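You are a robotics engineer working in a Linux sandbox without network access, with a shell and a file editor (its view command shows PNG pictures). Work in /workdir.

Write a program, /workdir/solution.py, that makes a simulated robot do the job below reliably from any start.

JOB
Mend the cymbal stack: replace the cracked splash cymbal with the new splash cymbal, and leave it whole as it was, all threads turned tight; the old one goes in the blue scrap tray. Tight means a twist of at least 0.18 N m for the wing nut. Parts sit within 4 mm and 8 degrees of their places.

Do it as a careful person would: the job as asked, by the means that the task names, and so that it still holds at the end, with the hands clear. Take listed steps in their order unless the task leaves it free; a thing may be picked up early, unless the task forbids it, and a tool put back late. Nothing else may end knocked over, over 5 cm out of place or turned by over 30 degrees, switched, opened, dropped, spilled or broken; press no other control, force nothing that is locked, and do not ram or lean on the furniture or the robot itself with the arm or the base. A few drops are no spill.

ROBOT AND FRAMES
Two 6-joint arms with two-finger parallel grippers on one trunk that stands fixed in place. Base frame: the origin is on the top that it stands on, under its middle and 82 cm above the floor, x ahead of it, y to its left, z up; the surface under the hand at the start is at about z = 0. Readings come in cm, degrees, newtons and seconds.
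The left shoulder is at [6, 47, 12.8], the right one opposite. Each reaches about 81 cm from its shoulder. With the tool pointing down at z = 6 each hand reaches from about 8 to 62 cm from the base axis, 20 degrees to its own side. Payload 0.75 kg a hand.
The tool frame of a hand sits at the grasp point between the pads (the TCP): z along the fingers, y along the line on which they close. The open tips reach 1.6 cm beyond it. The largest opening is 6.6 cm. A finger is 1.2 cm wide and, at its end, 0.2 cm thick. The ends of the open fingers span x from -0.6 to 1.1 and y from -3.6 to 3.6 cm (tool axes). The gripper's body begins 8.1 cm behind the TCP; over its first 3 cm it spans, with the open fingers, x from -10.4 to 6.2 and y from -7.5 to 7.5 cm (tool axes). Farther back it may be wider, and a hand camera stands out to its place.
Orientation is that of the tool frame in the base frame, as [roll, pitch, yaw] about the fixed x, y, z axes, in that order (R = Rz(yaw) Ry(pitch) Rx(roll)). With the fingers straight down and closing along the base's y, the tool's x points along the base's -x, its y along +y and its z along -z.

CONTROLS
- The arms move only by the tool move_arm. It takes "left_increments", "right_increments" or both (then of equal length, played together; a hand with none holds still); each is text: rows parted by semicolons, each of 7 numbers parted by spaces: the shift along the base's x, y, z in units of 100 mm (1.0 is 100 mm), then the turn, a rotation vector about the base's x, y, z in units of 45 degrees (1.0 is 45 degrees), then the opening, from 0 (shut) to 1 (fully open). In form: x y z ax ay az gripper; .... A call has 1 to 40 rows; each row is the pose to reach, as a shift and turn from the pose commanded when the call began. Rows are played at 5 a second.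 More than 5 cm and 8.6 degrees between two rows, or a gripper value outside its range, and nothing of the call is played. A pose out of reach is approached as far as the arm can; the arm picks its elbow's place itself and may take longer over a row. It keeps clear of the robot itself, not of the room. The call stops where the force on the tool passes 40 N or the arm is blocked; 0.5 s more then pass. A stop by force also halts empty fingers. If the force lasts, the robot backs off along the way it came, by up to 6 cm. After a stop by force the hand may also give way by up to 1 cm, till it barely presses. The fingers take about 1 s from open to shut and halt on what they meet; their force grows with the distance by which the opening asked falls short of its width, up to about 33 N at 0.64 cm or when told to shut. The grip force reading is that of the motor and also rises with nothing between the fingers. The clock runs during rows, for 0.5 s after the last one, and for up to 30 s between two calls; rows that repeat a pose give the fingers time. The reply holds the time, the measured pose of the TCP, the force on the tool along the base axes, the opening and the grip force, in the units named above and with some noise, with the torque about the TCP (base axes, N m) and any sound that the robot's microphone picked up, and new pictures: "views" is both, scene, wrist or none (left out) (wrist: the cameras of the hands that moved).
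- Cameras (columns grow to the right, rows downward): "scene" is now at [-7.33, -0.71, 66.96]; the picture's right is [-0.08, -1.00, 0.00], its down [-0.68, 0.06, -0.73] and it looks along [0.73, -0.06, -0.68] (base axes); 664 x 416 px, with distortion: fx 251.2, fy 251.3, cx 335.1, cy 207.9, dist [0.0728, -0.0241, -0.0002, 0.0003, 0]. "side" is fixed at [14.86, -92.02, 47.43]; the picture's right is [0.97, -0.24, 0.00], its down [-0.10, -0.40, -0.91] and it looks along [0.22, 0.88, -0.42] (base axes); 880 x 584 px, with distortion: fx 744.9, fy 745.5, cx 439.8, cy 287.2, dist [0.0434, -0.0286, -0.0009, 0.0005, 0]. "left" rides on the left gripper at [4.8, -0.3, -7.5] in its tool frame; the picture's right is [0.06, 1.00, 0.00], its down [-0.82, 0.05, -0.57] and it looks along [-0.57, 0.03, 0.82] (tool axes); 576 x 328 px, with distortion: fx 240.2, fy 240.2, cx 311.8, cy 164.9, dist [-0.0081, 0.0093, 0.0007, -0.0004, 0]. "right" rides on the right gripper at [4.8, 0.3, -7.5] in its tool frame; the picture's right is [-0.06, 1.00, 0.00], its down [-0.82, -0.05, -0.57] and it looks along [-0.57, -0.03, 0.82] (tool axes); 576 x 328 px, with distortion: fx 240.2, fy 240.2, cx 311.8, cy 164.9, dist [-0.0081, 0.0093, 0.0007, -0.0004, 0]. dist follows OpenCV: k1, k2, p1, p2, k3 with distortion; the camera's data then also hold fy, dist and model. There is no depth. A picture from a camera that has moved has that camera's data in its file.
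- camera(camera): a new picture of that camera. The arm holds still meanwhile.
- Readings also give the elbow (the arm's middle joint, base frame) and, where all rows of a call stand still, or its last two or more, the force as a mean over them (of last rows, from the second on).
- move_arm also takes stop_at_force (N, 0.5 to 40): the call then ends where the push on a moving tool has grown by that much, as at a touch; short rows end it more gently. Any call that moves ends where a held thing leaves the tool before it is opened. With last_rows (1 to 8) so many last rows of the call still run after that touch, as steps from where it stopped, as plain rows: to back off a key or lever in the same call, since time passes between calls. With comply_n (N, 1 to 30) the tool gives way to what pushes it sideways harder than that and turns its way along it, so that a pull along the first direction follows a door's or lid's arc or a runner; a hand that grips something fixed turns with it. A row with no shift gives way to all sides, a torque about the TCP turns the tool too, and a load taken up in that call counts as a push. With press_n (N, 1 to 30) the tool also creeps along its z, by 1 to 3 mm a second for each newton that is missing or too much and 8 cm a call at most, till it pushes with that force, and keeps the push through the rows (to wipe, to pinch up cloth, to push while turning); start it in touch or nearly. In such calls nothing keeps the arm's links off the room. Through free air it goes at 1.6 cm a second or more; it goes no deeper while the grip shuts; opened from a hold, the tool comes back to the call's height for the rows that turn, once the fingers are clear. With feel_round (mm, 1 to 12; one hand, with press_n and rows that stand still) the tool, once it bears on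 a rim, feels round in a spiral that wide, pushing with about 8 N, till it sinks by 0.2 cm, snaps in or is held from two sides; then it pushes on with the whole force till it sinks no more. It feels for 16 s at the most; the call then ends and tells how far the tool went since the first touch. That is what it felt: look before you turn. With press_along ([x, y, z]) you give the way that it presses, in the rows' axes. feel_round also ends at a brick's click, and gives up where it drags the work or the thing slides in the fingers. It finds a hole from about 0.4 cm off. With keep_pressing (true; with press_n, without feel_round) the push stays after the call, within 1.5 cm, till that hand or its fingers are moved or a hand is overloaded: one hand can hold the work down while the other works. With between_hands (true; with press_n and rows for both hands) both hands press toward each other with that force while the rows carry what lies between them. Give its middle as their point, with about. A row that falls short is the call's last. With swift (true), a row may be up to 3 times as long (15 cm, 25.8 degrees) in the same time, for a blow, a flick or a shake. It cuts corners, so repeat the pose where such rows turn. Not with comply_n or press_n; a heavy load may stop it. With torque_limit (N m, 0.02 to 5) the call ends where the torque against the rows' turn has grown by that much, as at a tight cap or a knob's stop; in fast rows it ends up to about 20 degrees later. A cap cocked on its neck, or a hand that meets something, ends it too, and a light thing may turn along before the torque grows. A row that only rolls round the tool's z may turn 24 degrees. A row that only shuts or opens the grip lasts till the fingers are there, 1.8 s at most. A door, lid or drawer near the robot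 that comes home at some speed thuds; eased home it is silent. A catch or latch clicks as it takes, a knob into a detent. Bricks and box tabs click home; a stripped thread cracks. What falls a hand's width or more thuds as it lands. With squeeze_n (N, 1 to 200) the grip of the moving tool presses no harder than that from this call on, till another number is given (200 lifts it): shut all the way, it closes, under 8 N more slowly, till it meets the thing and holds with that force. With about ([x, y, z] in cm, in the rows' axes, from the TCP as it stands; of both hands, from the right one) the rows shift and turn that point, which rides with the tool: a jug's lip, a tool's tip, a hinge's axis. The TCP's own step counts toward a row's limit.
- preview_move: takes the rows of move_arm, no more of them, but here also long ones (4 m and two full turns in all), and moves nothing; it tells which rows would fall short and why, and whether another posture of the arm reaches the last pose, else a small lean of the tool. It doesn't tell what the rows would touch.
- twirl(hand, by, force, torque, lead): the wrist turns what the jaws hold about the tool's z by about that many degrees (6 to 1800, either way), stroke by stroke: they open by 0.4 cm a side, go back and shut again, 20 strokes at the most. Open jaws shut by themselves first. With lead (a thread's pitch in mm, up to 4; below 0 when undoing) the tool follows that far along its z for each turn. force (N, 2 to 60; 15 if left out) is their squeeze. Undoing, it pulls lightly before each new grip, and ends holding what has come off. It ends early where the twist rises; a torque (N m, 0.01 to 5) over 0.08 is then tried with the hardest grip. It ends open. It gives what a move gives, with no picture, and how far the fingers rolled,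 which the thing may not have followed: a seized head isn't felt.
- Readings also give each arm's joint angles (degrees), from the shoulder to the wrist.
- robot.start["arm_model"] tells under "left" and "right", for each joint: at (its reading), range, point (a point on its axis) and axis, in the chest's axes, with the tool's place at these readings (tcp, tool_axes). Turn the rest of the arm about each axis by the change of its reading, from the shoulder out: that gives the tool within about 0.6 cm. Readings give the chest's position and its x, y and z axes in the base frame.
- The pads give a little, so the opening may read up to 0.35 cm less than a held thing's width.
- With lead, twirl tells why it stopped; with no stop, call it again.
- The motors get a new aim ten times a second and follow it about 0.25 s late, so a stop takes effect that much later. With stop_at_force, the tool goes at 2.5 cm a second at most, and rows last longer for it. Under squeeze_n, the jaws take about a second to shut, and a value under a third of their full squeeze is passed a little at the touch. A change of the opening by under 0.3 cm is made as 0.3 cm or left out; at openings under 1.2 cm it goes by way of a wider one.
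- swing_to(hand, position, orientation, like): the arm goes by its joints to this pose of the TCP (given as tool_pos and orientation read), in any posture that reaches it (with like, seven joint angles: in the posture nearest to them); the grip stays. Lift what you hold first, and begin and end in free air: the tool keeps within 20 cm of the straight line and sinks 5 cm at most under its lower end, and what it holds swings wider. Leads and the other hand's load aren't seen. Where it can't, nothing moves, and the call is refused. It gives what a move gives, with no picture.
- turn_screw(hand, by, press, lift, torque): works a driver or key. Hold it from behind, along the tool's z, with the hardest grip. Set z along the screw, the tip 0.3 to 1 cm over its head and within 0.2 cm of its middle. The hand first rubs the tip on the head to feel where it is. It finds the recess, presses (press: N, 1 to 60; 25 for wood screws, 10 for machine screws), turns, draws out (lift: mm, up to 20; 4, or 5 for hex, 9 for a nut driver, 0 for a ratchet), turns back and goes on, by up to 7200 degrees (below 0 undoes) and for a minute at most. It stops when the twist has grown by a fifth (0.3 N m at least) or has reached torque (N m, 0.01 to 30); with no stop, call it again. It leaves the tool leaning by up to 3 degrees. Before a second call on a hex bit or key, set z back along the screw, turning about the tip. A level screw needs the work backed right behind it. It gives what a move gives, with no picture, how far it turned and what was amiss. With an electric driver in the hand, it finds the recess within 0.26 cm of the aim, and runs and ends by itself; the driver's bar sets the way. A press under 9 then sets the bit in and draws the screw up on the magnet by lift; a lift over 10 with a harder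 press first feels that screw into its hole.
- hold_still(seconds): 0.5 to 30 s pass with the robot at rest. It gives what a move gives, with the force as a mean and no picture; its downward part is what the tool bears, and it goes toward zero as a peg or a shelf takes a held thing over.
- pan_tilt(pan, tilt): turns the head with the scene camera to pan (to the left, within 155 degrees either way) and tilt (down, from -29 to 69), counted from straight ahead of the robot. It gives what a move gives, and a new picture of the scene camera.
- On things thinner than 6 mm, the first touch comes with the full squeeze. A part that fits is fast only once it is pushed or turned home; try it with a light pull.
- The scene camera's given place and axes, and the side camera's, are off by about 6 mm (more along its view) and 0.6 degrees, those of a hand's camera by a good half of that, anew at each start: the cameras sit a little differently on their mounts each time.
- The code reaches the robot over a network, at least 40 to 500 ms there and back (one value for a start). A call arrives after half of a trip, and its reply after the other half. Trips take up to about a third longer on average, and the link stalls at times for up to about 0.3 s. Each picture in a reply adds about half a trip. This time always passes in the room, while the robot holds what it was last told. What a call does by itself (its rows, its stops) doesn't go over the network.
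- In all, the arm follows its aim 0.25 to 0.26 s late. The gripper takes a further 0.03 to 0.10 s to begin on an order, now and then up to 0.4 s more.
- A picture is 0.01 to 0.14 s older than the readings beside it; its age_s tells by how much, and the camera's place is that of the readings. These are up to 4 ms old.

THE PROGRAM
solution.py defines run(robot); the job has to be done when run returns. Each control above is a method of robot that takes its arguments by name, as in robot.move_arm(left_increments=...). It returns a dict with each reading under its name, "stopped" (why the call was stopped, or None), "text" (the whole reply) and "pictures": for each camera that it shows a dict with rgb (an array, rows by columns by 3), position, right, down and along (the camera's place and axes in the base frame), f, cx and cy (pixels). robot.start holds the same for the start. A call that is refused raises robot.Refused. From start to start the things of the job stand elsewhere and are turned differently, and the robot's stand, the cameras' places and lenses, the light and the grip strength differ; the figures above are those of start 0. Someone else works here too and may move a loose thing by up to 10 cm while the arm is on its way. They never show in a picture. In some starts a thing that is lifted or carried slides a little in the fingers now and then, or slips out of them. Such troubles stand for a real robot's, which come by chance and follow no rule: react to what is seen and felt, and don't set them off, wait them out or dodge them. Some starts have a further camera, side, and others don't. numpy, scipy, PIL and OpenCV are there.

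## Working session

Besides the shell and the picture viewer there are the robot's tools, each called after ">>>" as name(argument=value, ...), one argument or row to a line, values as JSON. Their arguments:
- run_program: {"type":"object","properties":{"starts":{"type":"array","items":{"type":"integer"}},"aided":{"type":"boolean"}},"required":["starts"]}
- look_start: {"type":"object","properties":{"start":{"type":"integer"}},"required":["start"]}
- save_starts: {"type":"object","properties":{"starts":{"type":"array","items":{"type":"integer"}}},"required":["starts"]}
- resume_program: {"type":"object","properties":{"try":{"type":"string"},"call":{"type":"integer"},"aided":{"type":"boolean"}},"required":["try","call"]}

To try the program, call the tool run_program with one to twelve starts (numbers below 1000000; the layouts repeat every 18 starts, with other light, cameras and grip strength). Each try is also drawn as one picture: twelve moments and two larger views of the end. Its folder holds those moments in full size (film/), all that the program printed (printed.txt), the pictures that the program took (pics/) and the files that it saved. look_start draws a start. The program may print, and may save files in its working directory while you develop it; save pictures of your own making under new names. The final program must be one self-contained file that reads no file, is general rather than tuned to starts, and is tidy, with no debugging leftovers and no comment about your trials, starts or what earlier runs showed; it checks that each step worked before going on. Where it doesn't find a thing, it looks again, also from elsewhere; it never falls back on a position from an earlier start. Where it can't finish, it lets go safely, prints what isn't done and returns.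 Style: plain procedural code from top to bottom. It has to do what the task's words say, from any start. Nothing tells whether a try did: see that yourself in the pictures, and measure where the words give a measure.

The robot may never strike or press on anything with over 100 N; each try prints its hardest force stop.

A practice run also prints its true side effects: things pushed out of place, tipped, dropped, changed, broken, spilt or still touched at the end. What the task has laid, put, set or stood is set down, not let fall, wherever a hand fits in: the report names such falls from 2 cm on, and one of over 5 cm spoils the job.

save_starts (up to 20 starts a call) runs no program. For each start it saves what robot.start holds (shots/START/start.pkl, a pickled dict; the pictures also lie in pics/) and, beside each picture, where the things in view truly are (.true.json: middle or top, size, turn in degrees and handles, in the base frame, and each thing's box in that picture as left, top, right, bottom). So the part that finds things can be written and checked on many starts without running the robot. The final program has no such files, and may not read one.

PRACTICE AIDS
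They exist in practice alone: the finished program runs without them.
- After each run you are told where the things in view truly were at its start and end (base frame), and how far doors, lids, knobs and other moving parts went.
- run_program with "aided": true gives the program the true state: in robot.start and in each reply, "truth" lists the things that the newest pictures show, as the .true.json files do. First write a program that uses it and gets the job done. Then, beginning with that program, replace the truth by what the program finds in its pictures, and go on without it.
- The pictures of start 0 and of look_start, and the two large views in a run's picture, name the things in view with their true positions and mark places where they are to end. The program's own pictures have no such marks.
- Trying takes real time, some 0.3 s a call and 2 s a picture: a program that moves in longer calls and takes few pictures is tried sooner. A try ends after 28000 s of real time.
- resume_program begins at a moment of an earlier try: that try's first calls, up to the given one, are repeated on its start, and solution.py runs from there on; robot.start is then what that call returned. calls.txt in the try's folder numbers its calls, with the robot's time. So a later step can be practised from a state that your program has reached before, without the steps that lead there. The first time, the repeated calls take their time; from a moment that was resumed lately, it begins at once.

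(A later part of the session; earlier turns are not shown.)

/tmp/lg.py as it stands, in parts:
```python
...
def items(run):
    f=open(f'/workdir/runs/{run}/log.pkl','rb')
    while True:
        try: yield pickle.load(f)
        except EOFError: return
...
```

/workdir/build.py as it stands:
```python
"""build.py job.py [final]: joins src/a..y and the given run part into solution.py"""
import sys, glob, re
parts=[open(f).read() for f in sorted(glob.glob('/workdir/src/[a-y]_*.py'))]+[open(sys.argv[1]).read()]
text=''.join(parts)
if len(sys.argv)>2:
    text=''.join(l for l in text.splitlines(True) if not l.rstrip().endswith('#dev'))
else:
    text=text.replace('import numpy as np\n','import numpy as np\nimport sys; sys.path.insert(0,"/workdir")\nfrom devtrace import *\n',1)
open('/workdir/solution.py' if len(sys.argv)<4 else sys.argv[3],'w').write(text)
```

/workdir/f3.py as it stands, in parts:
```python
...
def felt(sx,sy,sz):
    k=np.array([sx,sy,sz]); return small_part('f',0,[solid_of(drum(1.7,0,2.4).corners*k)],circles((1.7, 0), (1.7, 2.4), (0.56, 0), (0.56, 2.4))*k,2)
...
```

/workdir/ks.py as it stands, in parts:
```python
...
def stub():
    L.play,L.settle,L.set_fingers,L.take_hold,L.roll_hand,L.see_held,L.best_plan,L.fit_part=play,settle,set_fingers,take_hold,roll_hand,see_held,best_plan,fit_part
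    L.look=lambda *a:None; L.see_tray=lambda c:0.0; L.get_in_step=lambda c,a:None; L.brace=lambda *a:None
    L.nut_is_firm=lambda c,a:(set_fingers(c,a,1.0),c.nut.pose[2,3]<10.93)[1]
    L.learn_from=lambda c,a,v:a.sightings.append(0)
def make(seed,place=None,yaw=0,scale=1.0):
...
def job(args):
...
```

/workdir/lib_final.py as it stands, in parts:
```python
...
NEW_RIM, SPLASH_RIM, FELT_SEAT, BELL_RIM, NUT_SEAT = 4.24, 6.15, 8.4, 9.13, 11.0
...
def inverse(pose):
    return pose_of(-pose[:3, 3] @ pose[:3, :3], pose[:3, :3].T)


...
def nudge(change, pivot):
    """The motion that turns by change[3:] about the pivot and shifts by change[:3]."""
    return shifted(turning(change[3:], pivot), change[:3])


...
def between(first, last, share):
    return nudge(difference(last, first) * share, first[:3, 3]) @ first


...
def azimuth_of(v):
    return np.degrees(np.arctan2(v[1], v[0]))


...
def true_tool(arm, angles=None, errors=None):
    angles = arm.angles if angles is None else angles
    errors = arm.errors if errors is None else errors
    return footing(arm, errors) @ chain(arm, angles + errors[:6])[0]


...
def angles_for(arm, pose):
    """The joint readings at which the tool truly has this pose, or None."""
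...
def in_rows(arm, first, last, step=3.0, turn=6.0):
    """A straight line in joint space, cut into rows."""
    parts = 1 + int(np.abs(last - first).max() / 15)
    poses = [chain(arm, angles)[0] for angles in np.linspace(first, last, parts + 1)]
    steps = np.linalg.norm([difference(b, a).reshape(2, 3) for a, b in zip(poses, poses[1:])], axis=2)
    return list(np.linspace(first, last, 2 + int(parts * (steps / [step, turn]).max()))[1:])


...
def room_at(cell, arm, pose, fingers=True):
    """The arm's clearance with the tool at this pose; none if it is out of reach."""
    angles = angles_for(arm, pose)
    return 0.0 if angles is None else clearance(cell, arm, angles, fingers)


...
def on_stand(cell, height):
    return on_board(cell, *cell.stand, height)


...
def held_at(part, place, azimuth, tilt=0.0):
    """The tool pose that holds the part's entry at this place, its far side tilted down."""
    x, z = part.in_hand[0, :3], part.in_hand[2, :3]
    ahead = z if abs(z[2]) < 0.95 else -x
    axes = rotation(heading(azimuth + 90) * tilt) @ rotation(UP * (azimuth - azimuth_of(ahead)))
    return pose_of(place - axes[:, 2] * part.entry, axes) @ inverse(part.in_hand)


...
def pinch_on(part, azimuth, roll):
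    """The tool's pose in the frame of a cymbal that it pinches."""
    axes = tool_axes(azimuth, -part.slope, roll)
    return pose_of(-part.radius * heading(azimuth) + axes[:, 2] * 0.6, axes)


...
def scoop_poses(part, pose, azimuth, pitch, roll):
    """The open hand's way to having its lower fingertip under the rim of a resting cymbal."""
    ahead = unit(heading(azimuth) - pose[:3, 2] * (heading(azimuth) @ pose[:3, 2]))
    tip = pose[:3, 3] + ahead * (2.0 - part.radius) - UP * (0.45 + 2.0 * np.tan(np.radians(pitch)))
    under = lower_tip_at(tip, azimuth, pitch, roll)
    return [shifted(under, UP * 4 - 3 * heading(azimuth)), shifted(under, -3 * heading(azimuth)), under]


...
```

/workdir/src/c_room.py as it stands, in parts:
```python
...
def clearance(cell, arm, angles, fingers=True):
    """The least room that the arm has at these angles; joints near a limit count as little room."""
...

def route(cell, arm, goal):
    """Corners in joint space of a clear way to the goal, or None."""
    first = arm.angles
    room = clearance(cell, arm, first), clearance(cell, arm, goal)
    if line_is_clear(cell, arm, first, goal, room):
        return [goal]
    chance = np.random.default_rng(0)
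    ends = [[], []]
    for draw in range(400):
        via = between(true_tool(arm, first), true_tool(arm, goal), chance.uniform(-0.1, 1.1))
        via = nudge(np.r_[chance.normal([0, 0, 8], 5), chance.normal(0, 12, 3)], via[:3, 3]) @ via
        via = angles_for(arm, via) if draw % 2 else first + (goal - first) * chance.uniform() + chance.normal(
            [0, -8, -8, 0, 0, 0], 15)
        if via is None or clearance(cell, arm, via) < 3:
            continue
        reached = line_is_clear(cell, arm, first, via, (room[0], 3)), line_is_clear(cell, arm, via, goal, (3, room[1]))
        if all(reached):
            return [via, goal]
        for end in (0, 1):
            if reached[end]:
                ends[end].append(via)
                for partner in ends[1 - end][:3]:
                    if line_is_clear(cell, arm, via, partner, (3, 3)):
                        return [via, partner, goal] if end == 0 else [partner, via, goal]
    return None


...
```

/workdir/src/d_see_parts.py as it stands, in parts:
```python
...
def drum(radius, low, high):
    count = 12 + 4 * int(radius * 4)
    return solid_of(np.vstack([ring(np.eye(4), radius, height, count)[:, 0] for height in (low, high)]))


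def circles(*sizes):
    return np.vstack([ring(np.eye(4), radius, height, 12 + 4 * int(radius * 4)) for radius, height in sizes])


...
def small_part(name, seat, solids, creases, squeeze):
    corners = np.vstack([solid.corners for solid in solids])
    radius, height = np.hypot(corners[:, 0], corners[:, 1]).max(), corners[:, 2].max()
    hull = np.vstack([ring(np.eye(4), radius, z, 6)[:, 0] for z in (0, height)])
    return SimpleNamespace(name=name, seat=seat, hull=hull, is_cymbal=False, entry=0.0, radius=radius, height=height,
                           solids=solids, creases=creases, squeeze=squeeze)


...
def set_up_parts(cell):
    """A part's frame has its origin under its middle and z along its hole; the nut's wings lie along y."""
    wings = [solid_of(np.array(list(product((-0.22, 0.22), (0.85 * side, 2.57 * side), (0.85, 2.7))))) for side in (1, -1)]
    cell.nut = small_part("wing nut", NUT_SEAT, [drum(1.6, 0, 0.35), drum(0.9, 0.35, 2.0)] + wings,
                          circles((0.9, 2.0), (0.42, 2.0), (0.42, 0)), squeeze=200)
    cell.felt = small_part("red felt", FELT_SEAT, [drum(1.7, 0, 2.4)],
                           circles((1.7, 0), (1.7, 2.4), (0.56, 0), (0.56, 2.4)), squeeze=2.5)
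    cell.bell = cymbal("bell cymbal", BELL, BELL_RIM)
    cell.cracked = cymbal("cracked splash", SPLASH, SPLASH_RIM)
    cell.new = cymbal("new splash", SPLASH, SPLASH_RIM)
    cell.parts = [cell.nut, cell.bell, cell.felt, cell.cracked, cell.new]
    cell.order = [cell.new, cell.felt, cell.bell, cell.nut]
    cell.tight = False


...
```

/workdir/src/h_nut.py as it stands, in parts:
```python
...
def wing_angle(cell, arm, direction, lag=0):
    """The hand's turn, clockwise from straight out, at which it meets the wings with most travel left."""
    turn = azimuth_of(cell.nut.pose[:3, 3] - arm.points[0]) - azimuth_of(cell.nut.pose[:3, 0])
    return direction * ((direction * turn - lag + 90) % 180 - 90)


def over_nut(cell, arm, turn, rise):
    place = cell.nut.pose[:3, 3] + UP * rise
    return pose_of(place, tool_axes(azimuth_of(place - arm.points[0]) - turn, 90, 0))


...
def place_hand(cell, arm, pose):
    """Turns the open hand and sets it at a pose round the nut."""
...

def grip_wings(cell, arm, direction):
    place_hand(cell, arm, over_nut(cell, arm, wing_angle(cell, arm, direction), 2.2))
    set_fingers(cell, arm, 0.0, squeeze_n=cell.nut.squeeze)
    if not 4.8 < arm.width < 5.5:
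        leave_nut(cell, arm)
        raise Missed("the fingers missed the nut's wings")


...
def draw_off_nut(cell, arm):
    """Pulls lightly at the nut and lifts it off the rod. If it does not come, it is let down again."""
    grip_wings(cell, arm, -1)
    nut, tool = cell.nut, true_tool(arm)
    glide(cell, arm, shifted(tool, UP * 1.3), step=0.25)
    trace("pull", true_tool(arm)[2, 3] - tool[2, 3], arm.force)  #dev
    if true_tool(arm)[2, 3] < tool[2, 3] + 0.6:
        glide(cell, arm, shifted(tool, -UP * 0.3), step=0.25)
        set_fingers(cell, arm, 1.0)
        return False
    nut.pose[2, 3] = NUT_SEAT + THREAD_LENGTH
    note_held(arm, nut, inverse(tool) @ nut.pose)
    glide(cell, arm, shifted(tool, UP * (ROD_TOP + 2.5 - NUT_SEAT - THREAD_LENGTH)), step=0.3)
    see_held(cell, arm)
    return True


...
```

```bash
cd /workdir && grep -n "things_gap\|\.hull\|resting_axes\|finger_room" src/*.py | cut -c1-150; python - <<'E'
def sub(f,a,b,n=1):
    s=open(f).read(); assert s.count(a)>=1,(f,a); assert n!=1 or s.count(a)==1,(f,a,s.count(a)); open(f,'w').write(s.replace(a,b))
p='src/d_see_parts.py'
sub(p,'''(0.85 * side, 2.57 * side), (0.85, 2.7))))) for side in (1, -1)]
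    cell.nut = small_part("wing nut", NUT_SEAT, [drum(1.6, 0, 0.35), drum(0.9, 0.35, 2.0)] + wings,
                          circles((0.9, 2.0), (0.42, 2.0), (0.42, 0)), squeeze=200)''','''(0.83 * y, 2.57 * y), (0.88, 2.7))))) for y in (1, -1)]
    cell.nut = small_part("wing nut", NUT_SEAT, [drum(1.6, 0, 0.5), drum(0.9, 0.5, 2.1)] + wings,
                          circles((0.9, 2.1), (0.435, 2.1), (1.6, 0.5), (1.6, 0), (0.435, 0)), squeeze=200)''')
c='src/c_room.py'
sub(c,'''def route(cell, arm, goal):''','''def detours(arm, first, goal):
    """Postures that lie beside and above the direct way, the nearest first."""
    chance = np.random.default_rng(0)
    ends = true_tool(arm, first), true_tool(arm, goal)
    vias = []
    for share in chance.uniform(-0.1, 1.1, 200):
        pose = between(*ends, share)
        vias.append(angles_for(arm, nudge(np.r_[chance.normal([0, 0, 7], 5), chance.normal(0, 12, 3)], pose[:3, 3]) @ pose))
        vias.append(first + (goal - first) * share + chance.normal([0, -8, -8, 0, 0, 0], 15))

    def length(via):
        place = true_tool(arm, via)[:3, 3]
        return sum(np.linalg.norm(place - end[:3, 3]) + 0.15 * np.linalg.norm(via - angles)
                   for end, angles in zip(ends, (first, goal)))

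    return sorted((via for via in vias if via is not None), key=length)


def route(cell, arm, goal):''')
sub(c,'''    chance = np.random.default_rng(0)
    ends = [[], []]
    for draw in range(400):
        via = between(true_tool(arm, first), true_tool(arm, goal), chance.uniform(-0.1, 1.1))
        via = nudge(np.r_[chance.normal([0, 0, 8], 5), chance.normal(0, 12, 3)], via[:3, 3]) @ via
        via = angles_for(arm, via) if draw % 2 else first + (goal - first) * chance.uniform() + chance.normal(
            [0, -8, -8, 0, 0, 0], 15)
        if via is None or clearance(cell, arm, via) < 3:
''','''    ends = [[], []]
    for via in detours(arm, first, goal):
        if clearance(cell, arm, via) < 3:
''')
h='src/h_nut.py'
sub(h,'''def grip_wings(cell, arm, direction):
    place_hand(cell, arm, over_nut(cell, arm, wing_angle(cell, arm, direction), 2.2))''','''def grip_wings(cell, arm, direction, rise=2.2):
    place_hand(cell, arm, over_nut(cell, arm, wing_angle(cell, arm, direction), rise))''')
sub(h,'''    grip_wings(cell, arm, -1)
    nut, tool''','''    grip_wings(cell, arm, -1, rise=1.2)
    nut, tool''')
E
cat > /tmp/f.py <<'E'
import sys; sys.path.insert(0,'/workdir')
import ks, numpy as np, time, collections
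from multiprocessing import Pool
L=ks.L
def one(seed):
    rr=L.route; R=[]
    def route(cell,arm,goal):
        t=time.process_time(); r=rr(cell,arm,goal); t=time.process_time()-t
        if r:
            P=np.array([L.true_tool(arm,q)[:3,3] for a,b in zip([arm.angles]+r,r) for q in np.linspace(a,b,8)])
            rows=sum(len(L.in_rows(arm,a,b,2.0)) for a,b in zip([arm.angles]+r,r))
            R.append((sys._getframe(2).f_code.co_name+':'+(arm.held.name[:3] if arm.held else ''),len(r),P[:,2].max(),rows,t))
        return r
    L.route=route
    out=ks.job((seed,'')); L.route=rr
    if out[2]!='done' or out[4]: print(out[0],out[2],out[4])
    return R
R=sum(Pool(2).map(one,range(18)),[]); by=collections.defaultdict(list)
for r in R: by[r[0]].append(r[1:])
for k,v in by.items(): v=np.array(v); print('%-22s n%3d mean'%(k,len(v)),v.mean(0).round(1),'max',v.max(0).round(1))
E
python /tmp/f.py
```

```text
src/c_room.py:46:            points.append(carry(arm.held.in_hand, arm.held.hull))
src/c_room.py:50:def things_gap(cell, points, but=None):
src/c_room.py:73:    return min(things_gap(cell, points), *(gap.min() for gap in gaps))
src/f_find.py:64:def resting_axes(cell, part):
src/f_find.py:88:        for axes, height in resting_axes(cell, part) if len(places) else []:
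src/g_handle.py:58:def finger_room(cell, part, poses, opening):
src/g_handle.py:62:    return 9.0 if on_rod(cell, part) and not part.is_cymbal else 3 * things_gap(cell, points, but=part)
src/g_handle.py:84:                   finger_room(cell, part, [pose, backed(pose, 2), backed(pose, 4)], opening))
src/g_handle.py:132:        room = things_gap(cell, part.hull + place)
src/g_handle.py:136:                                 room=min(2 * room, finger_room(cell, part, [shifted(pose, UP * 0.3)], loose(arm)))))
src/g_handle.py:294:            plans.append(plan_of(poses, finger_room(cell, part, poses, 0.0)))
src/g_handle.py:357:        rim = carry(down @ part.in_hand, part.hull[:18])
8 too many steps went wrong Setback: the left arm finds no clear way.
Setback: the left arm finds no clear way.
Setback: the left arm finds no clear way.
Setback: the left arm finds no clear way.
Setback: the left arm finds no clear way.
Setback: the left arm finds no clear way.
Setback: the left arm finds no clear way.
Setback: the left arm finds no clear way.
Setback: the left arm finds no clear way.
Setback: the left arm finds no clear way.
Setback: the left arm finds no clear way.
Setback: the left arm finds no clear way.
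Setback: the left arm finds no clear way.
Setback: the left arm finds no clear way.
Setback: the left arm finds no clear way.
Setback: the left arm finds no clear way.

14 too many steps went wrong Setback: the left arm finds no clear way.
Setback: the left arm finds no clear way.
Setback: the left arm finds no clear way.
Setback: the left arm finds no clear way.
Setback: the left arm finds no clear way.
Setback: the left arm finds no clear way.
Setback: the left arm finds no clear way.
Setback: the left arm finds no clear way.
Setback: the left arm finds no clear way.
Setback: the left arm finds no clear way.
Setback: the left arm finds no clear way.
Setback: the left arm finds no clear way.
Setback: the left arm finds no clear way.
Setback: the left arm finds no clear way.
Setback: the left arm finds no clear way.
Setback: the left arm finds no clear way.

learn_arm:             n360 mean [ 1.  20.6 23.5  0. ] max [ 2.  32.2 69.   0.3]
stand_by:              n 93 mean [ 1.1 30.1 22.1  0. ] max [ 2.  30.8 56.   0.3]
see_nut_on_rod:        n 44 mean [ 1.  23.5 16.1  0. ] max [ 1.  30.7 24.   0. ]
park:win               n 18 mean [ 3.  18.  20.   0.3] max [ 3.  20.  30.   0.5]
pick_cymbal:           n 54 mean [ 2.1 20.5 26.   0.2] max [ 3.  30.1 55.   0.6]
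stand_by:bel           n 36 mean [ 1.4 26.6 40.6  0.2] max [ 2.  29.3 61.   0.6]
pick_small:            n 44 mean [ 2.  22.5 31.6  0.2] max [ 3.  30.  55.   0.6]
park:red               n 18 mean [ 3.  18.8 16.8  0.5] max [ 3.  20.6 19.   0.7]
lay_in_tray:cra        n 18 mean [ 2.8 21.9 15.1  0.4] max [ 3.  22.7 16.   0.4]
hand_over:bel          n 18 mean [ 1.1 26.4 58.6  0.1] max [ 2.  26.7 61.   0.4]
hand_over:             n 18 mean [ 2.  30.  26.2  0.4] max [ 2.  30.  28.   0.5]
put_on_rod:new         n 13 mean [ 2.4 23.6 24.5  0.7] max [ 3.  33.1 69.   2.8]
put_on_rod:red         n 13 mean [ 2.4 18.6 13.8  0.3] max [ 3.  19.2 18.   0.3]
put_on_rod:bel         n 13 mean [ 1.2 26.4 60.2  0.1] max [ 2.  26.9 63.   0.4]
put_on_rod:win         n 13 mean [ 2.1 18.4 13.5  0.3] max [ 3.  18.9 23.   0.5]
```

```bash
cd /workdir && python /tmp/c.py - 8 | tail -4 | cut -c1-250; python /tmp/c.py - 14 | tail -3 | cut -c1-250; python /tmp/c.py - 2 | tail -3 | cut -c1-250;  python /tmp/c.py - 0 | grep -A1 "pick_cymbal left" | cut -c1-250
```

```text
plan stand_by right 4.06 {'room': np.float64(4.056894701378042)} pitch 
plan pick_cymbal left 1.38 {'room': np.float64(1.3814507013569155), 'azimuth': -60, 'pitch': 26, 'roll': 90} pitch 26
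plan put_on_rod left 2.62 {'room': np.float64(2.624359945827613)} pitch 10
no route put_on_rod [-36.74  -1.35 148.11  81.65  84.69 123.18] [ 84.52   4.9  133.33 -99.7   63.47  44.49] 4.710868153694461 2.3133338219720394 0 new splash
plan pick_cymbal left 1.38 {'room': np.float64(1.3814507123303679), 'azimuth': -60, 'pitch': 26, 'roll': 90} pitch 26
plan put_on_rod left 2.62 {'room': np.float64(2.6243599523460333)} pitch 10
no route put_on_rod [-27.25  -1.73 143.15  83.72  81.96 125.03] [  83.26    5.81  127.36 -104.59   62.03   42.92] 4.710868159994834 2.313333826271387 0 new splash
plan pick_cymbal left 1.38 {'room': np.float64(1.3814507123904292), 'azimuth': -60, 'pitch': 26, 'roll': 90} pitch 26
plan put_on_rod left 2.62 {'room': np.float64(2.6243599524809866)} pitch 10
no route put_on_rod [-31.35  -2.21 143.    81.45  82.69 125.96] [  82.5     2.27  130.61 -103.48   60.74   46.06] 4.710868161082376 2.3133338276141298 0 new splash
plan pick_cymbal left 1.94 {'room': np.float64(1.9353539544125276), 'azimuth': -120, 'pitch': 18, 'roll': 90} pitch 18
plan stand_by left 4.66 {'room': np.float64(4.660465357873008)} pitch 
--
plan pick_cymbal left 1.38 {'room': np.float64(1.3814507039705484), 'azimuth': -80, 'pitch': 26, 'roll': -90} pitch 26
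plan put_on_rod left 2.37 {'room': np.float64(2.372523093808198)} pitch 10
```

```bash
cd /workdir && cat > /tmp/g.py <<'E'
import sys; sys.path.insert(0,'/workdir')
import ks, numpy as np
L=ks.L; ks.stub()
for k in range(6):
    cell,place=ks.make(k,scale=0)
    for part,arm,rolls in ((cell.new,cell.arms['left'],(90,-90)),(cell.bell,cell.arms['right'],(90,))):
      for roll in rolls:
        for p in cell.parts: p.pose=None
        if part is cell.bell: cell.new.pose=L.on_stand(cell,cell.new.seat); cell.felt.pose=L.on_stand(cell,cell.felt.seat)
        part.in_hand=L.inverse(L.pinch_on(part,0,roll)); part.roll=roll; arm.held=part
        seat=L.on_stand(cell,part.seat); out=[]; o=L.azimuth_of(seat[:3,3]-arm.points[0])
        for d in range(-90,91,10):
            az=o+d
            ps=[L.held_at(part,L.on_stand(cell,z)[:3,3],az,20) for z in (16,part.seat+part.entry+.4)]+L.scoop_poses(part,seat,az,14,roll)
            out.append('%4.1f'%max(0,min(L.room_at(cell,arm,p,False) for p in ps)))
        print(place,part.name[:3],'%3d'%roll,'%4d'%o,' '.join(out)); arm.held=None
E
python /tmp/g.py
```

```text
(28.3, 0) new  90  -64  0.0  0.0  0.0  0.0  1.7  2.0  0.6  0.3  2.4  0.0  0.0  0.4  0.0  0.0  0.0  0.0  0.0  0.0  0.0
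(28.3, 0) new -90  -64  0.0  0.0  0.0  0.0  0.0  2.0  0.6  0.3  2.4  0.0  0.0  0.4  0.0  1.7  0.2  0.0  0.0  0.0  0.0
(28.3, 0) bel  90   64  0.2  0.0  0.0  0.0  1.5  3.5  2.5  2.1  2.1  0.0  2.1  2.1  2.1  2.1  2.0  0.0  0.0  0.0  0.0
(38.3, -10) new  90  -60  0.0  0.0  0.0  0.5  2.4  0.5  0.8  1.6  2.0  0.0  0.0  0.0  1.1  2.2  2.2  2.6  0.0  0.0  0.0
(38.3, -10) new -90  -60  0.0  0.0  0.0  0.0  0.5  0.5  0.8  1.6  1.9  0.0  0.0  0.0  1.1  2.1  2.2  2.6  0.0  0.0  0.0
(38.3, -10) bel  90   49  0.0  0.8  3.7  4.8  4.8  4.8  4.8  2.5  2.1  0.0  2.1  2.1  2.1  2.1  2.1  2.1  0.9  0.0  0.0
(38.3, 10) new  90  -48  0.0  0.0  1.1  2.4  0.2  0.4  2.2  2.0  0.1  0.0  0.0  1.5  2.6  2.6  2.6  2.1  2.2  1.5  0.0
(38.3, 10) new -90  -48  0.0  0.0  0.0  1.0  0.2  0.4  2.2  1.6  0.1  0.0  0.0  1.5  2.2  2.6  2.6  2.1  2.2  1.5  0.0
(38.3, 10) bel  90   60  0.0  0.0  0.0  2.5  4.8  4.5  2.5  2.1  2.1  0.0  2.1  2.1  2.1  2.1  2.1  0.5  0.0  0.0  0.0
(38.3, -5) new  90  -57  0.0  0.0  0.0  1.3  2.4  0.2  0.3  2.4  2.0  0.0  0.1  0.0  1.7  2.3  2.1  2.6  0.5  0.0  0.0
(38.3, -5) new -90  -57  0.0  0.0  0.0  0.0  1.2  0.2  0.3  2.4  1.5  0.0  0.1  0.0  1.7  2.3  2.1  2.6  0.0  0.0  0.0
(38.3, -5) bel  90   50  0.0  1.3  4.1  4.8  4.8  4.8  4.5  2.5  2.1  0.0  2.1  2.1  2.1  2.1  2.1  2.1  0.6  0.0  0.0
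(33.3, -5) new  90  -62  0.0  0.0  0.0  0.0  2.0  1.5  1.0  0.6  2.2  0.0  0.0  0.0  0.0  1.0  0.0  0.0  0.0  0.0  0.0
(33.3, -5) new -90  -62  0.0  0.0  0.0  0.0  0.0  1.5  1.0  0.6  2.4  0.0  0.0  0.0  0.0  1.2  0.0  0.0  0.0  0.0  0.0
(33.3, -5) bel  90   57  0.0  3.0  1.6  1.6  3.3  4.8  2.9  2.1  2.1  0.0  2.1  2.1  2.1  2.1  2.1  1.5  0.0  0.0  0.0
(33.3, 5) new  90  -57  0.0  0.0  0.0  1.4  2.4  0.2  0.2  2.4  2.0  0.0  0.3  0.0  1.8  0.9  0.9  0.0  0.0  0.9  0.0
(33.3, 5) new -90  -57  0.0  0.0  0.0  0.0  1.4  0.2  0.2  2.4  1.4  0.0  0.3  0.0  1.8  2.3  1.3  0.0  0.0  0.8  0.0
(33.3, 5) bel  90   62  0.0  0.0  1.9  1.4  1.4  3.1  2.5  2.1  2.1  0.0  2.1  2.1  2.1  2.1  2.1  0.1  0.0  0.0  0.0
```

```bash
cd /workdir && ls && wc -l src/*.py
```

```text
__pycache__
build.py
chk.py
dev.py
devtrace.py
empty.py
f1.py
f2.py
f3.py
f4.py
h1.py
h2.py
job.py
kin.py
ks.py
lg.py
lib_final.py
mk
mx
old
ov.py
pics
plot.py
runs
shots
sl.py
solution.py
src
st.py
start0
tools_montage.py
tr
v
vis.py
x1.py
x10.py
x11.py
x12.py
x13.py
x14.py
x15.py
x16.py
x17.py
x18.py
x19.py
x2.py
x20.py
x3.py
x4.py
x5.py
x6.py
x7.py
x8.py
x9.py
xb.py
xs.py
xt.py
xt_old.py
  128 src/a_head.py
  232 src/b_arm.py
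  170 src/c_room.py
  266 src/d_see.py
  104 src/d_see_parts.py
  124 src/e_learn.py
  147 src/f_find.py
  424 src/g_handle.py
  190 src/h_nut.py
  134 src/z_run.py
 1919 total
```

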